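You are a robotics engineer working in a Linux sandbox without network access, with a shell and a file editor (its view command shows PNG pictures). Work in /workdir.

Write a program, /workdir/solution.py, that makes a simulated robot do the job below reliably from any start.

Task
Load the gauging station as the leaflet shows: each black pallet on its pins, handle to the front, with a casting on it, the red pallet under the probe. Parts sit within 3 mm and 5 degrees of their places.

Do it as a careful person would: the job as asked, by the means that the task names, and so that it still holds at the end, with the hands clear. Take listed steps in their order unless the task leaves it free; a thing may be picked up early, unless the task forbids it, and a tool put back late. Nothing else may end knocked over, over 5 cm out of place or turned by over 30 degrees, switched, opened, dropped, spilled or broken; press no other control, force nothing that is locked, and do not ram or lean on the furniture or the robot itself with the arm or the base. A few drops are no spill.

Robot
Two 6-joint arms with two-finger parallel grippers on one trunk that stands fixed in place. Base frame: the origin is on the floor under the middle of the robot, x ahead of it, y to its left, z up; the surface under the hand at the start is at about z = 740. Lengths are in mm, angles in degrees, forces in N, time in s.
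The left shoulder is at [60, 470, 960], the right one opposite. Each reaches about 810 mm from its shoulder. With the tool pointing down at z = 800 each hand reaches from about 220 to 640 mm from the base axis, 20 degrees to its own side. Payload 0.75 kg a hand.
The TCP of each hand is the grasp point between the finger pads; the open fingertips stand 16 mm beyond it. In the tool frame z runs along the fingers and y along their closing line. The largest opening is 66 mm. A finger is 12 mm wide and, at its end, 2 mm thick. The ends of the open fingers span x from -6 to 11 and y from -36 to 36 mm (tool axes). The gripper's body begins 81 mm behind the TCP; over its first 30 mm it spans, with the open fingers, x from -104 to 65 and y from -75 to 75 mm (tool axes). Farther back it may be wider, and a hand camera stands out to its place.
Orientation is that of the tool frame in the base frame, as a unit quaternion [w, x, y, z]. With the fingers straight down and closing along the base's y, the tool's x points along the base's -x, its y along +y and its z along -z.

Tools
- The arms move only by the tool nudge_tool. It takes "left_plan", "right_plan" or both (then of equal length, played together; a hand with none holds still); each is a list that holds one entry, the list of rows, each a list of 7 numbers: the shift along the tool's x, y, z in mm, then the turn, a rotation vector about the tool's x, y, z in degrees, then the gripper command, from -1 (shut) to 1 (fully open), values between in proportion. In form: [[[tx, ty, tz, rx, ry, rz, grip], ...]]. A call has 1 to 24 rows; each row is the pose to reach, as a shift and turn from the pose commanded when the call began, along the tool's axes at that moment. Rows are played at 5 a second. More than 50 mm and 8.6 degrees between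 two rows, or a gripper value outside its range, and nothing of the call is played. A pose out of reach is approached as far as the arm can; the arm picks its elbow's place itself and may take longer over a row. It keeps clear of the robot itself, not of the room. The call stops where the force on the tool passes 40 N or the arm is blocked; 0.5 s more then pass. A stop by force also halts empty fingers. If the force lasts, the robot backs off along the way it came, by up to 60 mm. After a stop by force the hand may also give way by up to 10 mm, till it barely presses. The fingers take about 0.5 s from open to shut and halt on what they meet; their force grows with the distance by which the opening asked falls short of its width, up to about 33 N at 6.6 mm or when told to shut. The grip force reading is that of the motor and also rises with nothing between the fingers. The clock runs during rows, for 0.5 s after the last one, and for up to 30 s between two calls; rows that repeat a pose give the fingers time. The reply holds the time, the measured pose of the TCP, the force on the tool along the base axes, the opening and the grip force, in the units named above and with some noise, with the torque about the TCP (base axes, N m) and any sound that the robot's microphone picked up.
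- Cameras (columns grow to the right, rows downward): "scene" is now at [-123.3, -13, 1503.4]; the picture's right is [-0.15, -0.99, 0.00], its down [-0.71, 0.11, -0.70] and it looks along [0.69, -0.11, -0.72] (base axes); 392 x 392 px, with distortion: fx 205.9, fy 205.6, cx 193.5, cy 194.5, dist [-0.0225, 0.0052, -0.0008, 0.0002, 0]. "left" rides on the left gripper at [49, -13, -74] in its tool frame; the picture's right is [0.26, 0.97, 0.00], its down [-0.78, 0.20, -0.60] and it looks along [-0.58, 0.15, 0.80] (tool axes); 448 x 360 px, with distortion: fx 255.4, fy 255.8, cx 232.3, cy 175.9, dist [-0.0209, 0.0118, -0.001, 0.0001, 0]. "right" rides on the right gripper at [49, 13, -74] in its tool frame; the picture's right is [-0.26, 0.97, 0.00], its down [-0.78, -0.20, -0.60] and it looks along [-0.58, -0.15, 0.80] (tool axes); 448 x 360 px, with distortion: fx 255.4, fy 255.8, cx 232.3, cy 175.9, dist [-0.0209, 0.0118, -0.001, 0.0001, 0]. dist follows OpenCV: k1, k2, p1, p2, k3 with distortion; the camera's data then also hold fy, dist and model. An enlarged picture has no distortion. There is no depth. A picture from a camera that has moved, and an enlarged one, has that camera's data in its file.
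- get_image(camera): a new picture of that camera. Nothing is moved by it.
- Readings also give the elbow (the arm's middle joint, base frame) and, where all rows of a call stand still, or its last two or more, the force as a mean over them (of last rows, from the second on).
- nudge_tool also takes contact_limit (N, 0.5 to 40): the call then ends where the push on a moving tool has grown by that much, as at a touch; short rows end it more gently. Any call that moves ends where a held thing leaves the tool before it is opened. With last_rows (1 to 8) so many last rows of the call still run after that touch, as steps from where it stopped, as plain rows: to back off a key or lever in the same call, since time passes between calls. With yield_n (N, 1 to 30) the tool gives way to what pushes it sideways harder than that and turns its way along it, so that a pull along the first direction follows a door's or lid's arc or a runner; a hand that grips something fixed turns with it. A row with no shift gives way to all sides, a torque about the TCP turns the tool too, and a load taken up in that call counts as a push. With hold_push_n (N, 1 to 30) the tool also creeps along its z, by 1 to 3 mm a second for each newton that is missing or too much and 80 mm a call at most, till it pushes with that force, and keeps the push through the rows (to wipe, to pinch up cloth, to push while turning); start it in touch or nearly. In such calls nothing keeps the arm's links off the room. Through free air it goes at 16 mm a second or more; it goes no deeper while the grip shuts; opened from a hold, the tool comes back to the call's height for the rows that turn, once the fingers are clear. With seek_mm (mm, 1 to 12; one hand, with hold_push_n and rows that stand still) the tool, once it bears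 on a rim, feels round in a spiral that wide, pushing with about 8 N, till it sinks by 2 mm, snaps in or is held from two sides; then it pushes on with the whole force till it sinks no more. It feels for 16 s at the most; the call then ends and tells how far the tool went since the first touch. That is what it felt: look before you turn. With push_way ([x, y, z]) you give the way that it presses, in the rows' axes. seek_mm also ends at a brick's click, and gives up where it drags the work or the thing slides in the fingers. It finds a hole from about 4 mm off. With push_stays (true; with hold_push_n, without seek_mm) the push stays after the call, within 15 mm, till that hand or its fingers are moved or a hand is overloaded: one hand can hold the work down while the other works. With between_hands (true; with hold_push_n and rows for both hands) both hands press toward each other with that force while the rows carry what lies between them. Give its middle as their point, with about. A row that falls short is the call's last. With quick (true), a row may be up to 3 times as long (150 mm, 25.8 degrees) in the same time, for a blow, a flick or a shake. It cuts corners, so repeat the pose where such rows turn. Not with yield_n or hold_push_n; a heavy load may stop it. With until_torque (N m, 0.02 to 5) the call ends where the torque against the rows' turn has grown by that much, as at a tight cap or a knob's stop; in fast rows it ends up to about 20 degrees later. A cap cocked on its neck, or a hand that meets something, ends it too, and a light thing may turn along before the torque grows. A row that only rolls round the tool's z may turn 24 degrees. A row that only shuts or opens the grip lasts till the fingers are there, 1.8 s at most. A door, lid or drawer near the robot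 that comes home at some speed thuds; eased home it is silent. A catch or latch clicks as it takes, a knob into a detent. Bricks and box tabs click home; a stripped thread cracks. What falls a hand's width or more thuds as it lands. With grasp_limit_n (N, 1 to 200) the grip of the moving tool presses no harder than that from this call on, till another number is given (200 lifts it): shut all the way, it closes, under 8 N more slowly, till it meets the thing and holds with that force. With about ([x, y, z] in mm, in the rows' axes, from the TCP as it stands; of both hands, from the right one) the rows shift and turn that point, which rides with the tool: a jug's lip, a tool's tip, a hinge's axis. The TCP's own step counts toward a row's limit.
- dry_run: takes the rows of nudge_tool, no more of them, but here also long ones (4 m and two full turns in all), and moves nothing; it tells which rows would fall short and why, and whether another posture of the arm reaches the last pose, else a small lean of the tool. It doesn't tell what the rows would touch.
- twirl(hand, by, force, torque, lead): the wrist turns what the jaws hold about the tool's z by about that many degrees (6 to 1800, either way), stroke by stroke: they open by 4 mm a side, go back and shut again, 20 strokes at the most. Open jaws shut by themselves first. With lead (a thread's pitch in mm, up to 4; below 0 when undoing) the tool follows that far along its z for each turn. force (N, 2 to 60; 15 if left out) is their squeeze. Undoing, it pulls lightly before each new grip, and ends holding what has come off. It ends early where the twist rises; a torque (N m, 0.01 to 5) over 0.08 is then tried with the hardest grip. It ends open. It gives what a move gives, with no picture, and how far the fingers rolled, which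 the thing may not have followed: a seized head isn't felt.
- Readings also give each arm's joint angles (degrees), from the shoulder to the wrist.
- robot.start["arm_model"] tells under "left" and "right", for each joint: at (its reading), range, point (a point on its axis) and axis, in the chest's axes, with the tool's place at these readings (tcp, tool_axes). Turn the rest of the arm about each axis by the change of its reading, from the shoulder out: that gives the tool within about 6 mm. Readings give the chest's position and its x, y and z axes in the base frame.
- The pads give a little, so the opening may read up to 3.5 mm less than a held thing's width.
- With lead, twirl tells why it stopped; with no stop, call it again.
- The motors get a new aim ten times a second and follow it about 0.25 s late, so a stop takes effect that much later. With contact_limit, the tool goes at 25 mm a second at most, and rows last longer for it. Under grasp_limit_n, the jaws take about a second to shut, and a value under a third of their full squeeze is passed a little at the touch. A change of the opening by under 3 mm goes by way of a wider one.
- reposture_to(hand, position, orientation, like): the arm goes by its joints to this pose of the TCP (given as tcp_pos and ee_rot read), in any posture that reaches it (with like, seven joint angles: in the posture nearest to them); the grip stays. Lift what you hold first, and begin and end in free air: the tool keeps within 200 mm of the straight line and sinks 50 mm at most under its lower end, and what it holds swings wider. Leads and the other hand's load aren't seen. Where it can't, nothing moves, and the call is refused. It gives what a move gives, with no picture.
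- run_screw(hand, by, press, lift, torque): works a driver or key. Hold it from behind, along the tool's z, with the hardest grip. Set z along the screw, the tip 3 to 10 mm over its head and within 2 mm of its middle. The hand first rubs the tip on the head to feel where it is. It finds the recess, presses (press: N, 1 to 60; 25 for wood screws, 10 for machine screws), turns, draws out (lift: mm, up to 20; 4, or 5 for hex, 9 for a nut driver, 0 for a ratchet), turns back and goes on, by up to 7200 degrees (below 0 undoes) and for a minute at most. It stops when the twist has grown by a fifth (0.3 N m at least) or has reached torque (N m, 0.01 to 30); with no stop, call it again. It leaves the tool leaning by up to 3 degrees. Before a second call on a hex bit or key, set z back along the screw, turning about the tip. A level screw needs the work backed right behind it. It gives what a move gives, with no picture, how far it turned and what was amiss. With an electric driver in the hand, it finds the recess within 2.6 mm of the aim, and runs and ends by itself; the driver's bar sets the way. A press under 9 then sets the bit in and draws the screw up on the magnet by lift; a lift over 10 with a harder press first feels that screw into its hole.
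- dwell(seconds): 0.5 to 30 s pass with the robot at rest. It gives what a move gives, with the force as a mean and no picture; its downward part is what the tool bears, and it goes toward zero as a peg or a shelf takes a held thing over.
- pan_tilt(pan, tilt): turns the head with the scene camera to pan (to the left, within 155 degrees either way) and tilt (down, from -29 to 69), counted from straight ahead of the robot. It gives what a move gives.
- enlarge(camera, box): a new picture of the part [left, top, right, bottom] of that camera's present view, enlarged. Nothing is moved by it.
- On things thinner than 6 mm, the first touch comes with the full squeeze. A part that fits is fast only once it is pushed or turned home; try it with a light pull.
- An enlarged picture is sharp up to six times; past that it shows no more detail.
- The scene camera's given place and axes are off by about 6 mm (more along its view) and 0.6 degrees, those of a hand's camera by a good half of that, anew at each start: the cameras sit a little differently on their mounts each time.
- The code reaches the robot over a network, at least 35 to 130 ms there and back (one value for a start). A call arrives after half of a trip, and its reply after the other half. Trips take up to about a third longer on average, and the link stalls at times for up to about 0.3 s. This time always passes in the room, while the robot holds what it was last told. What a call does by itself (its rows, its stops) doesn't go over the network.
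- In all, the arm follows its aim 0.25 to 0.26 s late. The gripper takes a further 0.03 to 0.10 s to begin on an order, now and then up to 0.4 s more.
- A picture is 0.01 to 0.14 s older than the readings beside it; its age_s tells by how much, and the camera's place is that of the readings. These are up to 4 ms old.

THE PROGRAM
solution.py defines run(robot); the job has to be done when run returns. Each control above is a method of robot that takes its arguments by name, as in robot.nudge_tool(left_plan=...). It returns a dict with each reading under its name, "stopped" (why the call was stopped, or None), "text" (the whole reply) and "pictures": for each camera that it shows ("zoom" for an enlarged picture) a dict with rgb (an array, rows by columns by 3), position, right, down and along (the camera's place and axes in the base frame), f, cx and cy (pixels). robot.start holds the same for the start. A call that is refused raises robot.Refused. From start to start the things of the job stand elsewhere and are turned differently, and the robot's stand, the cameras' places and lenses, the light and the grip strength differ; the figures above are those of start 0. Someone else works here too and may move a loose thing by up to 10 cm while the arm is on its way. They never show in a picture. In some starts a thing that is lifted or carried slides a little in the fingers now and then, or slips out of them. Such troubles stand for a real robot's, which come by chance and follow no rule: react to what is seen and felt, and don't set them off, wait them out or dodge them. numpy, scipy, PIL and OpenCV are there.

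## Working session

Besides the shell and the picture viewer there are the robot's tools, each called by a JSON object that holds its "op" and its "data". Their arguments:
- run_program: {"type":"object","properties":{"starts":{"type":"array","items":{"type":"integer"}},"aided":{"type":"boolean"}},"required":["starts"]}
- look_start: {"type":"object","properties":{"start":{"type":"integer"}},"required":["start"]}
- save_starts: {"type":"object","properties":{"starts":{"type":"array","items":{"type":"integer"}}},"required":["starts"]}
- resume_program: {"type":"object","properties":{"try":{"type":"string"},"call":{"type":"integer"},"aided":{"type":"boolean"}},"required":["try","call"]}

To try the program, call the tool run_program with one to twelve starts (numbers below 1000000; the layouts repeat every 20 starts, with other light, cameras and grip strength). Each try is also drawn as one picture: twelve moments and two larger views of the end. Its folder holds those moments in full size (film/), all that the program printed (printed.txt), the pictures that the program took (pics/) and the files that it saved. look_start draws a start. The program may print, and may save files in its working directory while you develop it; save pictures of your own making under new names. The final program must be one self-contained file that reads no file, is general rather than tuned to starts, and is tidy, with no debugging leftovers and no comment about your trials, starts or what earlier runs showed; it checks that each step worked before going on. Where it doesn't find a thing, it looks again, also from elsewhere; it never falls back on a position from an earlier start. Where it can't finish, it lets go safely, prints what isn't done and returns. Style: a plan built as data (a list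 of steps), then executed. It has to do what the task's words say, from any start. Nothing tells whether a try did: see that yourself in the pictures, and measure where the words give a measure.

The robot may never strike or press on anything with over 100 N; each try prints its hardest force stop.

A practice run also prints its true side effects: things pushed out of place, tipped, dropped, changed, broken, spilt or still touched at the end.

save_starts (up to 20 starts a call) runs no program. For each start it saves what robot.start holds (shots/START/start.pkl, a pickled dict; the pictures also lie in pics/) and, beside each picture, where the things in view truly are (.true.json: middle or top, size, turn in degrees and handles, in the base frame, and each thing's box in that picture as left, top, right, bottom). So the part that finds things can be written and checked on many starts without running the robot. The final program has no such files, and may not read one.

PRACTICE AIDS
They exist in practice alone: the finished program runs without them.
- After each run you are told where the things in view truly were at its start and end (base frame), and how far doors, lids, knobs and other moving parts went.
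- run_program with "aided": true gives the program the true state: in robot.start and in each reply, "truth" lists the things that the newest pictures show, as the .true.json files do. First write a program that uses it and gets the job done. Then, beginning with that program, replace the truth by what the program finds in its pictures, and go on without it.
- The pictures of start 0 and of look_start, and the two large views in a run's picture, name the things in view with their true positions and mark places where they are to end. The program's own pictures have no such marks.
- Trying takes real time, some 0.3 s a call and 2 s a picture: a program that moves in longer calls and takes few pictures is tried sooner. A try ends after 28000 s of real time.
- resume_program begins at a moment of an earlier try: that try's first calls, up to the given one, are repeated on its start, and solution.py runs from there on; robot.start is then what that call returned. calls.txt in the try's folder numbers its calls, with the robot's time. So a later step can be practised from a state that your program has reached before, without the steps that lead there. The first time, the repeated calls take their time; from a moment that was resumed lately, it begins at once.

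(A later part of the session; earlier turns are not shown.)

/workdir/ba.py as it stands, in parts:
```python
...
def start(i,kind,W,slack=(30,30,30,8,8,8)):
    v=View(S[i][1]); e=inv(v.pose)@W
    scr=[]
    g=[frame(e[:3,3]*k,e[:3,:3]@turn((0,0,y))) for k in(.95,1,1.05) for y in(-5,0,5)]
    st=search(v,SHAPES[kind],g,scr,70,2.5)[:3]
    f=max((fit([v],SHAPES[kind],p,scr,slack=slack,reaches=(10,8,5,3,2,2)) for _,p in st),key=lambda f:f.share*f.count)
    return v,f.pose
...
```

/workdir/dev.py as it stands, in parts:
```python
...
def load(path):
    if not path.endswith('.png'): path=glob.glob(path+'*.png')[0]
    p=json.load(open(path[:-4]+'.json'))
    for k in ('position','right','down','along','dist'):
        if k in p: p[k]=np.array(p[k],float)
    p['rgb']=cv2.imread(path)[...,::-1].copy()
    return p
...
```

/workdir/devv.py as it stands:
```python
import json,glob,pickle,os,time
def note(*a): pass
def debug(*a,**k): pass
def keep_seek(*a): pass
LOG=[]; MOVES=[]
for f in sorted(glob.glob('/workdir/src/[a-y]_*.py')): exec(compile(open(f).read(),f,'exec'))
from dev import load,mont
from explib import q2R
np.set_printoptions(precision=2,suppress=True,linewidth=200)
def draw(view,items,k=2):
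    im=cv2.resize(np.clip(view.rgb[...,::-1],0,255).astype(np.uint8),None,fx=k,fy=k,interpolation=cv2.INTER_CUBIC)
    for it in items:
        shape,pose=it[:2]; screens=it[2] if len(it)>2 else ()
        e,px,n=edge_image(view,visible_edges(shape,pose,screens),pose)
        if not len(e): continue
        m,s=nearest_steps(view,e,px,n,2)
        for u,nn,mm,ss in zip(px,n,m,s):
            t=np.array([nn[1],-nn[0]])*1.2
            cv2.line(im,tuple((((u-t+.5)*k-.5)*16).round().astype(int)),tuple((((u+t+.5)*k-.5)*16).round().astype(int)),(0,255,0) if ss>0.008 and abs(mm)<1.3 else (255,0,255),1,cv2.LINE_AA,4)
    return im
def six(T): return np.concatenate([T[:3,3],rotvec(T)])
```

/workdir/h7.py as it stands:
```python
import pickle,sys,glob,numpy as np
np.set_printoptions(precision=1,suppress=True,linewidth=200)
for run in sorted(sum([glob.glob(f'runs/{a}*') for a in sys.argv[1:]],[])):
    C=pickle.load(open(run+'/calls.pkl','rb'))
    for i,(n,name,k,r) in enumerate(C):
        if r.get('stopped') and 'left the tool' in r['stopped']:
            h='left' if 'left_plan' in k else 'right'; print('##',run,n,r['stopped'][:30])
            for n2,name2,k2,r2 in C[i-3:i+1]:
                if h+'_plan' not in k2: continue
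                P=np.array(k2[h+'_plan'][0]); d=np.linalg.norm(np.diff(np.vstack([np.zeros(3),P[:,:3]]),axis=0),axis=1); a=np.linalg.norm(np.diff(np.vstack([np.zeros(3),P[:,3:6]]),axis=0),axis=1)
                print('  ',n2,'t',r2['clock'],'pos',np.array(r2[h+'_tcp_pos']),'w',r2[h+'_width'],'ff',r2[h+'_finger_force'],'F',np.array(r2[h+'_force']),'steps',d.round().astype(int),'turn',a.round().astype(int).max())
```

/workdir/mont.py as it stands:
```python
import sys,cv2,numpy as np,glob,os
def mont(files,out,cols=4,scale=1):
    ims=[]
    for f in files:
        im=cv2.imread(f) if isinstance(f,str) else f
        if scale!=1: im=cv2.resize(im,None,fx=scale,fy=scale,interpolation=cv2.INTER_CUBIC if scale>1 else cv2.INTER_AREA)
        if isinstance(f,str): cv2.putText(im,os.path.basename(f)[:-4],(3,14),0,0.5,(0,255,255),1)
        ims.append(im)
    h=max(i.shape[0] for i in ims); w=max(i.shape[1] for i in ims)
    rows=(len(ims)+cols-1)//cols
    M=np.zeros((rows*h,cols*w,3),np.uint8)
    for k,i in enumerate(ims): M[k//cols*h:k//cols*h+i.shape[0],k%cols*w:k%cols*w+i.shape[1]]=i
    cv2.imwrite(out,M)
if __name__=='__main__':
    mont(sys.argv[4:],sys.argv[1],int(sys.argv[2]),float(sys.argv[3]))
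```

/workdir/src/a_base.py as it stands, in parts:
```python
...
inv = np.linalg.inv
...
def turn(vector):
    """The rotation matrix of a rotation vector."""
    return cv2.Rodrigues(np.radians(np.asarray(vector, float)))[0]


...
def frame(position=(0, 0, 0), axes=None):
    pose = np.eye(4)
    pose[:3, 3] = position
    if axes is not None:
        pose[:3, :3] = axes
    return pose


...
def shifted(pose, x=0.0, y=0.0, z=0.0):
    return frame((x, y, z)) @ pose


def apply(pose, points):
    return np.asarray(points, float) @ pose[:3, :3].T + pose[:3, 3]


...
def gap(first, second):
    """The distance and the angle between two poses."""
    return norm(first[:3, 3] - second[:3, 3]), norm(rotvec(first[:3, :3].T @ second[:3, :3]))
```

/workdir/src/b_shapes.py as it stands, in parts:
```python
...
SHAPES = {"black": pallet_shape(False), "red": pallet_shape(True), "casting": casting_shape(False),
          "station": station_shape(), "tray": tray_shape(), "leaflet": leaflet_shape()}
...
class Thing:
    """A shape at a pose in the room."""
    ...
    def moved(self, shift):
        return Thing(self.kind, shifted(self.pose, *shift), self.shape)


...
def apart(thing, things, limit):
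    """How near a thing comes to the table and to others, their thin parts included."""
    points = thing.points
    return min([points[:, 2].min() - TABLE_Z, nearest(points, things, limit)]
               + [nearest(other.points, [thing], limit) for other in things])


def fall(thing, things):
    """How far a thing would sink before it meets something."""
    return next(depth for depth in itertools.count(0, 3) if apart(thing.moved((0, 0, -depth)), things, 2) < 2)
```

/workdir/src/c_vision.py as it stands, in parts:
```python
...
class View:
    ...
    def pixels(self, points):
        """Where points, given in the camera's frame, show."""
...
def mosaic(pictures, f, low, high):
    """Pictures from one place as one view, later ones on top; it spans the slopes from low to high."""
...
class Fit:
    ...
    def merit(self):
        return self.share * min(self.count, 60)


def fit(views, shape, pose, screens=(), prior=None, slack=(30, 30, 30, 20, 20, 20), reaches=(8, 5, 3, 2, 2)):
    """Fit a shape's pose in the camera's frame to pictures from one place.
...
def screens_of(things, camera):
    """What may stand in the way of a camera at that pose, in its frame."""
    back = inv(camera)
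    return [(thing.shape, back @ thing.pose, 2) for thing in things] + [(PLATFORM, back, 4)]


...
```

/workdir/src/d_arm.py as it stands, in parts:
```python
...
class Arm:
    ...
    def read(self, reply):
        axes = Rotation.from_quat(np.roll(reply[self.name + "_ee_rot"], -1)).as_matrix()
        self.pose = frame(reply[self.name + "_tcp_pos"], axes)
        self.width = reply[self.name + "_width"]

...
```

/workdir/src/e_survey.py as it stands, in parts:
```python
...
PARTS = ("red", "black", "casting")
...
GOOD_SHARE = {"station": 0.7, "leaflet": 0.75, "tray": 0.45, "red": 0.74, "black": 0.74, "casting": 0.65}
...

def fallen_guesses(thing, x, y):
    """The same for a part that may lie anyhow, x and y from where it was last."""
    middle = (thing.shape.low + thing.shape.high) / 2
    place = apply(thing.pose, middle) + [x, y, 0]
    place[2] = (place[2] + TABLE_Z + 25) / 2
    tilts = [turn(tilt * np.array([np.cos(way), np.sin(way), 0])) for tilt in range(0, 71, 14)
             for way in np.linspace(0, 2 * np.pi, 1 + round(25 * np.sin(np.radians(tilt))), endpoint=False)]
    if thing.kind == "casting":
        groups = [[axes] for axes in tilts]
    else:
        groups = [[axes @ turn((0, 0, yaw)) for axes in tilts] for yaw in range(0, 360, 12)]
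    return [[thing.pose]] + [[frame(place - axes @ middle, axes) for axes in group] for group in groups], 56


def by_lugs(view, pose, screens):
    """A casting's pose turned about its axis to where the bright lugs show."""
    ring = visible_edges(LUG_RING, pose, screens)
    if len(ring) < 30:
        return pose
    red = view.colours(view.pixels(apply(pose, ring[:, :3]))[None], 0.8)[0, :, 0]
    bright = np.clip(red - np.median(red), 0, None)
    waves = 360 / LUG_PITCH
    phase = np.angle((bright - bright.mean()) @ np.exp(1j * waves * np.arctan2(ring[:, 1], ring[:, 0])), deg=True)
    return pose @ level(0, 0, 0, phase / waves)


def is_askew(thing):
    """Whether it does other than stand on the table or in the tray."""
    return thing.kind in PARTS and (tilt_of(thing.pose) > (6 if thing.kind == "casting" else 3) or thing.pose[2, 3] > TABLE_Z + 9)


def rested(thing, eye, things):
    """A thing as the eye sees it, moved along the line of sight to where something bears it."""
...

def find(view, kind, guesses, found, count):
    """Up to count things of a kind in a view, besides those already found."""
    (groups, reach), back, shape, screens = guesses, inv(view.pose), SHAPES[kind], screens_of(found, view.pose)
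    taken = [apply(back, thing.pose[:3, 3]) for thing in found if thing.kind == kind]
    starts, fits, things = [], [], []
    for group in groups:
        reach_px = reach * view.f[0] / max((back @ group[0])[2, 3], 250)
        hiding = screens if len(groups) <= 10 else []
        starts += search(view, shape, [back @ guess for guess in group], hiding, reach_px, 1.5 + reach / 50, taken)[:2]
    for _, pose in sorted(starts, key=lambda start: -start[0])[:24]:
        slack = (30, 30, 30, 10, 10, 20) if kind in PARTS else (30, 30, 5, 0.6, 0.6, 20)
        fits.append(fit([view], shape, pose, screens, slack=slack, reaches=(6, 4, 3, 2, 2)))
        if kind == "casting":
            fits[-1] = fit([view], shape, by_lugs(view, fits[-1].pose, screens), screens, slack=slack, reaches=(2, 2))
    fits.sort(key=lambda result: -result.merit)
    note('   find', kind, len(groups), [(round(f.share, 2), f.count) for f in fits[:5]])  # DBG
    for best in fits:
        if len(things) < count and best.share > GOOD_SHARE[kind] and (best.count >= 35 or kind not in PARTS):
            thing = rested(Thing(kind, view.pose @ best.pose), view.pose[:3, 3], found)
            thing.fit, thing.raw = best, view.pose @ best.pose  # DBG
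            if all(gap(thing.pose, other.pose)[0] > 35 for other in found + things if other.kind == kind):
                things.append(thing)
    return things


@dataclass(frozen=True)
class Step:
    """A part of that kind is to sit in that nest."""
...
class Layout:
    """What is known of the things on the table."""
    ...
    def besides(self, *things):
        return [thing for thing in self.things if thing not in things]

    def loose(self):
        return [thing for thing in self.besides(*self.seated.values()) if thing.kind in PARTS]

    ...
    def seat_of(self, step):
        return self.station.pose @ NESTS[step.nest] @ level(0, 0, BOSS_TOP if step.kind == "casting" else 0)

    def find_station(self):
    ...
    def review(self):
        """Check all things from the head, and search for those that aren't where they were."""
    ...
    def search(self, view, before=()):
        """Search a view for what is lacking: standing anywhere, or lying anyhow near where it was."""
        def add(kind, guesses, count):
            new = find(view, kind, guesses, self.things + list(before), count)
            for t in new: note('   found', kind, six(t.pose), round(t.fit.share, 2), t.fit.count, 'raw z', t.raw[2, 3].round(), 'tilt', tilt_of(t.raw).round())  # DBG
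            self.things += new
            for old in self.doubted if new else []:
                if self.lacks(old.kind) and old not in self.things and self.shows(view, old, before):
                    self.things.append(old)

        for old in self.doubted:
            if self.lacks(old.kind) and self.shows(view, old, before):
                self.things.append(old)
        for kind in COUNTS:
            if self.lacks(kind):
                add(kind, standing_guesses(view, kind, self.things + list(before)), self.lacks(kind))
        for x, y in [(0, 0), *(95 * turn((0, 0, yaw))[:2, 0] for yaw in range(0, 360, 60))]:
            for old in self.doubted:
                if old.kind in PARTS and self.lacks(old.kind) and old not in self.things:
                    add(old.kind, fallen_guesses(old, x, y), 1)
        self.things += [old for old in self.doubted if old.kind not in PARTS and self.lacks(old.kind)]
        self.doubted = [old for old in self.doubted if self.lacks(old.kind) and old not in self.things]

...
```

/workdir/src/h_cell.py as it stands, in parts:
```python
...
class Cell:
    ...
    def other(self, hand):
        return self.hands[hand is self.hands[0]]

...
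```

View /workdir/view/m.png

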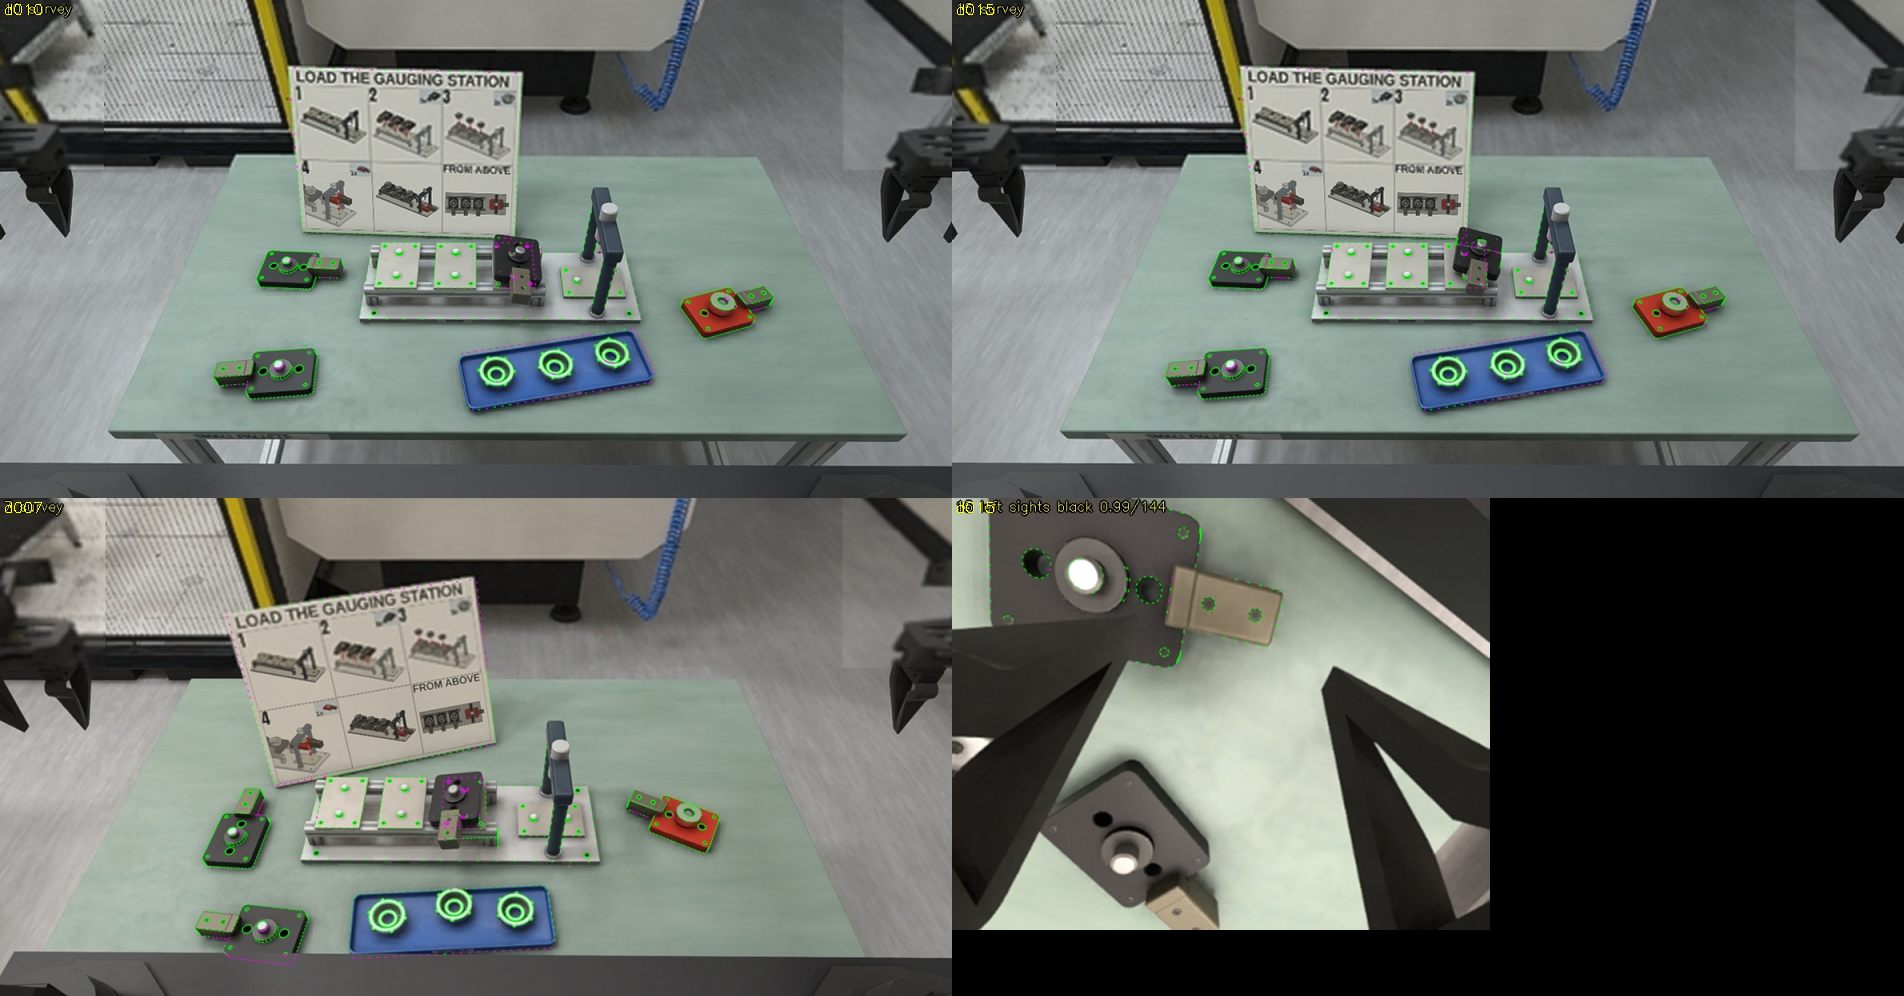

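```bash
cd /workdir && cat > i1.py <<'EOF'
# build a bench of fallen cases from old runs: (view, things without the fallen one, old thing)
from devv import *
import devv,re,sys
class Rb:
    def pan_tilt(self,**k): pass
def scene_sets(run):
    ns=sorted(int(os.path.basename(f)[:3]) for f in glob.glob(f'{run}/pics/*_scene.png')); 
    return [n for n in ns if all(os.path.exists(f'{run}/pics/{n+k:03d}_zoom.png') for k in (1,2,3,4))]
def mos(run,n): return mosaic([load(f'{run}/pics/{n+k:03d}') for k in range(5)],700,np.array([-.85,-.55]),np.array([.85,.34]))
def nums(s): return np.array([float(x) for x in re.findall(r'-?\d+\.?\d*',s)])
def pose6(v): return frame(v[:3],turn(v[3:]))
cases=[]
for run in sorted(glob.glob('runs/050_*')+glob.glob('runs/049_*')+glob.glob('runs/048_*')):
    S=scene_sets(run); devv.scene_view=lambda robot: mos(run,S[0])
    L=Layout(Rb()); L.find_station(); L.review(); si=1; cur=None; lost=None; step=None; dest=None; first=True
    for line in open(run+'/dbg.txt'):
        if line.startswith('====='):
            kind='casting' if 'casting' in line else 'red' if 'red' in line else 'black'; step=Step(kind,3 if kind=='red' else 0 if 'left' in line else 1 if 'middle' in line else 2)
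        elif line.startswith('move'):
            kind=line.split()[1]; p=pose6(nums(line.split('from')[1])); cur=min([t for t in L.loose() if t.kind==kind],key=lambda t:gap(t.pose,p)[0]); cur.pose=p
        elif 'FINAL' in line: cur.pose=L.seat_of(step); L.seated[step]=cur
        elif line.startswith('LOST'):
            cur.pose=pose6(nums(line.split('width')[0])); z=cur.pose[2,3]; cur.pose=shifted(cur.pose,z=-fall(cur,L.besides(cur))); lost=z
        elif re.match(r'\d+ survey',line):
            if first: first=False; continue
            si+=1
            if lost:
                cases.append(dict(run=run,n=S[si],eye=L.eye,things=[(t.kind,t.pose.copy()) for t in L.besides(cur)],old=(cur.kind,cur.pose.copy()),z=lost)); print(run,S[si],cur.kind,six(cur.pose),lost,flush=True); lost=None
        elif 'found' in line and not first:
            kind=line.split()[1]; p=pose6(nums(line.split(']')[0])); 
            t=cur if cur.kind==kind and cur not in L.seated.values() else min([t for t in L.things if t.kind==kind],key=lambda t:gap(t.pose,p)[0])
            if not lost: t.pose=p
pickle.dump(cases,open('fallen.pkl','wb'))
EOF
python3 i1.py 2>&1 | tail -50; python3 h7.py 050 049 | cut -c1-200 | head -70
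```

```text
runs/049_start200 164 black [ 567.24  250.93  741.58    1.65   -2.26 -124.29] 792.58
runs/049_start200 413 red [ 465.47 -440.28  740.42   -0.12   -0.13   80.39] 794.42
runs/049_start202 153 black [514.36 171.93 741.31   0.59  -1.34 -90.51] 849.31
runs/049_start203 134 black [418.75 400.23 740.96   0.4   -0.41 -91.06] 779.96
runs/049_start203 156 black [380.12 370.92 742.37   0.71  -0.79 -90.86] 820.37
runs/049_start206 73 black [ 368.78 -190.38  763.83    1.11   -0.61  -16.07] 850.83
runs/049_start217 72 black [ 398.85 -412.    742.93   -1.26   -0.99  119.97] 781.93
runs/050_start201 44 black [ 264.43 -526.43  740.      0.38   -0.6    91.82] 779.0
runs/050_start201 76 black [ 226.47 -281.05  765.3    -0.26   -0.35   85.16] 870.3
runs/050_start201 141 black [295.26  73.01 740.07  -0.28  -0.15 -79.94] 779.07
runs/050_start201 171 black [297.12 103.21 741.71  -0.06  -0.06  80.19] 777.71
runs/050_start205 92 black [497.18 326.2  741.84   0.42  -0.9  -94.55] 783.84
runs/050_start207 46 black [ 292.98 -211.    764.39    0.34    0.03   88.76] 830.39
runs/050_start207 124 black [332.77  27.9  756.23  -0.09  -0.4  -35.86] 846.23
runs/050_start207 358 casting [459.79  92.18 835.72   0.06  -0.02   0.16] 868.72
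runs/050_start207 495 red [ 474.04 -388.58  741.48   -0.2    -0.57   85.98] 789.48
runs/050_start208 40 black [ 381.64 -378.68  741.74   -0.35   -0.62   76.6 ] 780.74
runs/050_start208 65 black [ 380.18 -376.02  739.95    0.31   -0.15   76.85] 775.95
runs/050_start208 97 black [560.21 -62.78 803.28  -0.12   0.12   1.42] 842.28
runs/050_start208 131 black [562.9  -68.52 808.84   9.4   -2.72  -0.32] 859.84
runs/050_start211 45 black [ 281.27 -218.91  741.5     0.26    0.42  133.42] 798.5
runs/050_start211 83 black [457.12  19.03 801.94  -0.05  -0.24  -0.18] 843.94
runs/050_start214 220 casting [ 436.13 -167.94  753.67   -0.29   -0.82  158.19] 873.67
runs/050_start214 445 red [ 499.02 -480.43  742.14    0.26   -0.06   43.45] 778.14
## runs/049_start200 130 stopped in row 10 (left hand):
   127 t 289.4 pos [604.6 303.2 773.3] w 66.1 ff 0.0 F [ 0.2 -0.2 -1.4] steps [13  4  3  1  0  0  0  9] turn 1
   128 t 291.3 pos [604.2 302.7 773.1] w 66.0 ff 0.1 F [-0.8  0.3  1.2] steps [ 3 14  0  0  0 17] turn 2
   129 t 293.6 pos [603.8 302.2 773.1] w 58.1 ff 33.0 F [ 0.7 -0.5  0.5] steps [0 0 0 0 0 0 0 0] turn 0
   130 t 296.1 pos [609.7 300.5 824.3] w 0.0 ff 25.3 F [-0.5  0.2  0.6] steps [29  4 11  7  7  6  4  1  0  0  0 20] turn 3
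## runs/049_start200 363 stopped in row 12 (right hand)
   360 t 852.0 pos [ 520.7 -536.7  768.4] w 65.5 ff 0.1 F [0.9 0.9 3.7] steps [13  3  2  0  0  0 10] turn 1
   361 t 854.4 pos [ 519.3 -536.5  767.9] w 61.9 ff 32.7 F [-1.5  0.7  0.1] steps [0 0 0 0 0 0 0 0] turn 0
   362 t 857.4 pos [ 519.6 -537.1  804.9] w 61.9 ff 33.1 F [ 4.4 -1.9 -6. ] steps [23  4  6  9  7  6  4  1  0  0  0 13] turn 2
   363 t 860.5 pos [ 467.5 -524.6  821.2] w 0.0 ff 23.8 F [ 3.2 -0.7 -0.5] steps [11  6 10 12 12 10  7  3 16  3  5  7  9 10 11 11 11 11 10  9  8  6  4  3] turn 3
## runs/049_start202 121 stopped in row 9 (left hand): 
   118 t 255.6 pos [515.2 259.  763.8] w 66.0 ff 0.1 F [-1.1  0.5  1.7] steps [10  4  2  0  0  0  8] turn 1
   119 t 258.2 pos [515.3 258.9 763.7] w 62.3 ff 26.3 F [-2.   1.3 -0.6] steps [0 0 0 0 0 0 0 0] turn 0
   120 t 261.2 pos [516.3 258.3 801.2] w 62.3 ff 25.5 F [ 1.2 -0.5 -5.1] steps [23  4  6 10  7  6  4  1  0  0  0 15] turn 2
   121 t 265.4 pos [513.3 250.2 870.9] w 0.0 ff 20.1 F [-5.7  1.  -0.6] steps [23 20 20  8  6  3  5  6  7  8  9  9  9  9  8  8  7  6  4  3  1 15  3  5] turn 4
## runs/049_start203 105 stopped in row 11 (left hand):
   102 t 227.6 pos [416.8 475.5 780.5] w 66.0 ff 0.1 F [-0.5 -0.3 -0.4] steps [10  7  7  3  0  0  0  7] turn 1
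   103 t 230.0 pos [416.4 474.6 772.1] w 66.0 ff 0.0 F [-1.5  0.1  2.4] steps [8 3 3 1 0 0 0 8] turn 1
   104 t 232.4 pos [416.5 474.5 772.1] w 57.8 ff 28.2 F [-0.1  0.5  1.4] steps [0 0 0 0 0 0 0 0] turn 0
   105 t 235.1 pos [419.5 474.2 812.2] w 0.1 ff 22.2 F [-0.2 -0.1 -0.4] steps [13  6  6  7  7  6  4  1  0  0  0  9] turn 1
## runs/049_start203 126 stopped in row 9 (left hand): 
   123 t 264.8 pos [416.2 474.7 772. ] w 65.9 ff 0.1 F [-2.5 -0.2  5.2] steps [4 3 3 2 0 0 0 3] turn 0
   124 t 267.2 pos [416.4 474.7 772.1] w 57.7 ff 27.4 F [-0.7  0.   4.9] steps [0 0 0 0 0 0 0 0] turn 0
   125 t 270.2 pos [415.4 474.8 805.4] w 57.7 ff 27.7 F [ 2.5  0.3 -4.8] steps [10  6  6  7  7  6  4  1  0  0  0  7] turn 1
   126 t 272.8 pos [377.9 445.5 851.9] w 0.0 ff 22.0 F [-3.1 -0.1  0.7] steps [ 5  5  8 10 12 13 14 13 12 10  7  5  2  7  1  3  4  4  5  6  7  8  8  9] turn 4
## runs/049_start206 52 stopped in row 23 (right hand)
   49 t 97.3 pos [ 396.8 -362.7  764.7] w 62.6 ff 21.1 F [-2.5 -0.6  0.9] steps [0 0 0 0 0 0 0 0] turn 0
   50 t 100.4 pos [ 395.9 -362.9  799.1] w 62.6 ff 20.4 F [ 2.9  0.8 -6.2] steps [13  4  6  8  7  6  4  1  0  0  0  8] turn 1
   51 t 107.8 pos [ 363.2 -317.4  837.4] w 62.6 ff 21.1 F [ 4.5  2.  -6.5] steps [2 8 2 2 3 3 4 4 4 4 4 4 4 2 2 3 3 3 3 4 4 4 4 5] turn 8
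   52 t 113.0 pos [ 293.3 -174.4  874. ] w 0.0 ff 16.3 F [-1.3 -2.6 -0.5] steps [ 5  5  5  6  6  6  6  7  7  7  7  7  7  7  7 14 14 13 13 12 11 10  8  7] turn 7
## runs/049_start217 50 stopped in row 11 (right hand)
   47 t 100.9 pos [ 427.3 -464.7  773.6] w 66.0 ff 0.1 F [-1.3 -0.3  0.3] steps [11  7  7  3  0  0  0  9] turn 1
   48 t 102.9 pos [ 428.7 -464.6  767.3] w 65.9 ff 0.2 F [0.8 0.  3.6] steps [9 4 3 0 0 0 6] turn 1
   49 t 105.3 pos [ 428.6 -464.3  767.5] w 62.3 ff 32.9 F [-0.8 -0.5  2. ] steps [0 0 0 0 0 0 0 0] turn 0
   50 t 107.9 pos [ 431.1 -463.6  807.5] w 0.0 ff 25.6 F [-1.5 -0.3  0.6] steps [16  4  6  7 10  6  4  1  0  0  0 10] turn 2
## runs/050_start205 67 stopped in row 12 (left hand):
   64 t 140.6 pos [498.9 398.1 780.7] w 66.1 ff 0.1 F [-1.   0.9  0.1] steps [11  7  7  3  0  0  0  9] turn 1
   65 t 142.9 pos [498.5 397.9 772.6] w 66.1 ff 0.1 F [-1.1  1.4  0.3] steps [8 3 3 1 0 0 0 6] turn 1
   66 t 145.4 pos [498.9 397.2 772.6] w 58.0 ff 19.9 F [0.4 1.2 1.1] steps [0 0 0 0 0 0 0 0] turn 0
   67 t 148.5 pos [502.2 396.2 815.5] w 0.0 ff 14.2 F [1.1 0.1 0.8] steps [17  6  6  7  7  6  4  1  0  0  0 11] turn 2
## runs/050_start208 27 stopped in row 12 (right hand)
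   24 t 43.9 pos [ 360.5 -453.2  773.8] w 66.0 ff 0.1 F [-0.6 -0.7 -0.9] steps [9 7 7 3 0 0 0 6] turn 1
   25 t 46.0 pos [ 362.7 -451.6  765.6] w 66.0 ff 0.1 F [-0.6 -0.7  3.9] steps [4 3 4 1 0 0 0 3] turn 0
   26 t 48.4 pos [ 363.1 -451.8  765.2] w 62.1 ff 33.0 F [-0.5 -0.2  0. ] steps [0 0 0 0 0 0 0 0] turn 0
   27 t 51.2 pos [ 366.4 -452.   805.3] w 0.0 ff 22.6 F [ 2.4 -1.   0.2] steps [11  4  6  9  7  6  4  1  0  0  0  7] turn 1
## runs/050_start208 47 stopped in row 10 (right hand)
   44 t 84.5 pos [ 365.5 -450.5  773.6] w 66.3 ff 0.1 F [-1.7 -0.1  0.4] steps [5 5 7 5 2 0 0 0 4] turn 0
   45 t 86.7 pos [ 365.  -450.   765.5] w 66.3 ff 0.0 F [-1.8 -0.3  4. ] steps [3 5 3 1 0 0 0 4] turn 1
   46 t 88.8 pos [ 365.1 -450.1  765.3] w 62.1 ff 32.8 F [-4.8 -0.9  2.2] steps [0 0 0 0 0 0 0 0] turn 0
   47 t 91.4 pos [ 365.6 -449.3  800.4] w 0.0 ff 25.6 F [ 2.  -0.6  1.2] steps [9 4 6 9 7 6 4 1 0 0 0 5] turn 1
## runs/050_start208 101 stopped in row 9 (right hand):
   98 t 263.7 pos [483.  -69.9 836.1] w 66.0 ff 0.9 F [1.5 0.7 0.6] steps [10  3  3  1  0  0  0 10] turn 1
   99 t 265.6 pos [483.2 -70.2 834.3] w 66.0 ff 0.0 F [ 0.5 -2.1 -0.6] steps [12  2  0  0  0 13] turn 1
   100 t 268.0 pos [482.  -70.1 834.1] w 60.1 ff 32.1 F [-1.4 -2.4  0. ] steps [0 0 0 0 0 0 0 0] turn 0
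   101 t 270.2 pos [484.7 -66.2 884.5] w 0.0 ff 25.9 F [0.1 0.  1.1] steps [32  4  6  7  7  6  4  1  0  0  0 18] turn 3
```

```bash
cd /workdir && cp -r src src_bak9 && python3 - <<'EOF'
import re
p='src/e_survey.py'; s=open(p).read()
old=s[s.index('def fallen_guesses'):s.index('def by_lugs')]
new='''def fallen_guesses(thing, x, y, things):
    """The same for a part that may lie anyhow, x and y from where it was last."""
    middle, above = (thing.shape.low + thing.shape.high) / 2, thing.moved((x, y, 60))
    place = apply(above.pose, middle) - [0, 0, fall(above, things)]
    tilts = [turn(tilt * np.array([np.cos(way), np.sin(way), 0])) for tilt in range(0, 71, 14)
             for way in np.linspace(0, 2 * np.pi, 1 + round(25 * np.sin(np.radians(tilt))), endpoint=False)]
    if thing.kind == "casting":
        groups = [[axes] for axes in tilts]
    else:
        groups = [[axes @ turn((0, 0, yaw)) for axes in tilts] for yaw in range(0, 360, 12)]
    return [[thing.pose]] + [[frame(place - axes @ middle, axes) for axes in group] for group in groups], 56


'''
s=s.replace(old,new)
old=s[s.index('def find(view'):s.index('@dataclass(frozen=True)')]
new='''def is_likely(thing, seen, things):
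    """Whether a fit is to be believed. A part that lies askew must show more of itself, and lie on something."""
    if thing.kind not in PARTS:
        return True
    if is_askew(thing):
        return seen.count >= (50 if thing.kind == "casting" else 70) and abs(apart(thing, things, 12)) < 7
    return seen.count >= 35


def find(view, kind, guesses, found, count):
    """Up to count things of a kind in a view, besides those already found."""
    (groups, reach), back, shape, screens = guesses, inv(view.pose), SHAPES[kind], screens_of(found, view.pose)
    taken = [apply(back, thing.pose[:3, 3]) for thing in found if thing.kind == kind]
    slack = (30, 30, 30, 10, 10, 20) if kind in PARTS else (30, 30, 5, 0.6, 0.6, 20)
    hiding = screens if len(groups) <= 10 else []  # what lies anyhow may lie before them as well as behind
    starts, fits, things = [], [], []
    for group in groups:
        reach_px = reach * view.f[0] / max((back @ group[0])[2, 3], 250)
        starts += search(view, shape, [back @ guess for guess in group], hiding, reach_px, 1.5 + reach / 50, taken)[:2]
    for _, pose in sorted(starts, key=lambda start: -start[0])[:24]:
        pose = fit([view], shape, pose, hiding, slack=slack, reaches=(6, 4, 3, 2)).pose
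        if kind == "casting":
            pose = by_lugs(view, pose, screens)
        fits.append(fit([view], shape, pose, screens, slack=slack, reaches=(3, 2, 2)))
    fits.sort(key=lambda result: -result.merit)
    note('   find', kind, len(groups), [(round(float(f.share), 2), f.count) for f in fits[:5]])  # DBG
    for best in fits:
        if len(things) < count and best.share > GOOD_SHARE[kind]:
            thing = rested(Thing(kind, view.pose @ best.pose), view.pose[:3, 3], found)
            thing.fit, thing.raw = best, view.pose @ best.pose  # DBG
            if is_likely(thing, best, found) and all(gap(thing.pose, other.pose)[0] > 35 for other in found + things if other.kind == kind):
                things.append(thing)
    return things


'''
s=s.replace(old,new)
s=s.replace("add(old.kind, fallen_guesses(old, x, y), 1)","add(old.kind, fallen_guesses(old, x, y, self.things), 1)")
open(p,'w').write(s)
p='src/c_vision.py'; s=open(p).read()
s=s.replace("return self.share * min(self.count, 60)","return self.share ** 3 * self.count")
open(p,'w').write(s)
EOF
cat > i2.py <<'EOF'
from devv import *
import devv,sys
def mos(run,n): return mosaic([load(f'{run}/pics/{n+k:03d}') for k in range(5)],700,np.array([-.85,-.55]),np.array([.85,.34]))
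cases=pickle.load(open('fallen.pkl','rb'))
devv.note=lambda *a: print('     ',*a) if 'find' in a[0] else None
for i in map(int,sys.argv[1:]):
    if i>=len(cases): continue
    c=cases[i]; v=mos(c['run'],c['n']); v.pose=c['eye']; things=[Thing(*t) for t in c['things']]; old=Thing(*c['old']); t0=time.time()
    new=find(v,old.kind,fallen_guesses(old,0,0,things),things,1)
    print(i,c['run'],c['n'],old.kind,six(old.pose),'->',[(six(t.pose),round(t.fit.share,2),t.fit.count,round(apart(t,things,12),1),round(t.raw[2,3]-t.pose[2,3])) for t in new],f'{time.time()-t0:.0f}s',flush=True)
    im=draw(v,[(t.shape,inv(v.pose)@t.pose) for t in new],2); u=(v.pixels(apply(inv(v.pose),old.pose[:3,3]))*2).astype(int)
    im=cv2.copyMakeBorder(im,200,200,200,200,0); cv2.imwrite(f'view/f{i:02d}.png',im[u[1]+40:u[1]+360,u[0]+40:u[0]+360])
EOF
export OMP_NUM_THREADS=1 OPENBLAS_NUM_THREADS=1; python3 i2.py 5 8 12 13 14 22 > a.txt 2>&1 & python3 i2.py 18 19 21 0 1 2 > b.txt 2>&1; wait; cat a.txt b.txt;  python3 mont.py view/m.png 6 1 view/f??.png
```

```text
         find black 31 [(0.88, 166), (0.87, 165), (0.87, 165), (0.87, 164), (0.67, 28)]
5 runs/049_start206 73 black [ 368.78 -190.38  763.83    1.11   -0.61  -16.07] -> [(array([ 385.32, -245.46,  748.98,    3.79,    4.3 ,  -79.91]), np.float64(0.88), 166, np.float64(-0.0), -4)] 32s
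         find black 31 [(0.65, 30), (0.64, 30), (0.67, 26), (0.63, 26), (0.57, 27)]
8 runs/050_start201 76 black [ 226.47 -281.05  765.3    -0.26   -0.35   85.16] -> [] 34s
         find black 31 [(0.84, 164), (0.74, 37), (0.61, 33), (0.51, 49), (0.57, 31)]
12 runs/050_start207 46 black [ 292.98 -211.    764.39    0.34    0.03   88.76] -> [(array([ 294.89, -210.18,  763.93,   -0.26,    0.12,   88.92]), np.float64(0.84), 164, np.float64(-0.2), -3)] 34s
         find black 31 [(0.69, 31), (0.71, 22), (0.59, 36), (0.47, 51), (0.53, 32)]
13 runs/050_start207 124 black [332.77  27.9  756.23  -0.09  -0.4  -35.86] -> [] 39s
         find casting 86 [(0.71, 25), (0.7, 23), (0.7, 23), (0.62, 21), (0.43, 54)]
14 runs/050_start207 358 casting [459.79  92.18 835.72   0.06  -0.02   0.16] -> [] 2s
         find casting 86 [(0.92, 121), (0.92, 121), (0.92, 121), (0.92, 121), (0.92, 121)]
22 runs/050_start214 220 casting [ 436.13 -167.94  753.67   -0.29   -0.82  158.19] -> [(array([ 442.97, -169.87,  744.  ,    0.  ,    0.  ,  -22.05]), np.float64(0.92), 121, np.float64(-1.5), 0)] 2s
         find black 31 [(0.81, 35), (0.48, 65), (0.48, 56), (0.48, 54), (0.55, 35)]
18 runs/050_start208 97 black [560.21 -62.78 803.28  -0.12   0.12   1.42] -> [] 26s
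         find black 31 [(0.62, 37), (0.61, 28), (0.65, 20), (0.49, 43), (0.54, 30)]
19 runs/050_start208 131 black [562.9  -68.52 808.84   9.4   -2.72  -0.32] -> [] 23s
         find black 31 [(0.69, 29), (0.62, 26), (0.65, 20), (0.47, 45), (0.55, 26)]
21 runs/050_start211 83 black [457.12  19.03 801.94  -0.05  -0.24  -0.18] -> [] 25s
         find black 31 [(0.97, 177), (0.97, 177), (0.78, 36), (0.7, 40), (0.7, 39)]
0 runs/049_start200 164 black [ 567.24  250.93  741.58    1.65   -2.26 -124.29] -> [(array([ 560.92,  254.43,  740.  ,   -0.  ,   -0.  , -124.96]), np.float64(0.97), 177, np.float64(0.0), 1)] 23s
         find red 31 [(0.99, 183), (0.99, 183), (0.99, 183), (0.99, 183), (0.99, 183)]
1 runs/049_start200 413 red [ 465.47 -440.28  740.42   -0.12   -0.13   80.39] -> [(array([ 464.99, -448.71,  740.  ,    0.  ,    0.  ,   88.62]), np.float64(0.99), 183, np.float64(0.0), -6)] 32s
         find black 31 [(0.68, 30), (0.69, 20), (0.51, 25), (0.43, 26), (0.45, 23)]
2 runs/049_start202 153 black [514.36 171.93 741.31   0.59  -1.34 -90.51] -> [] 25s
```

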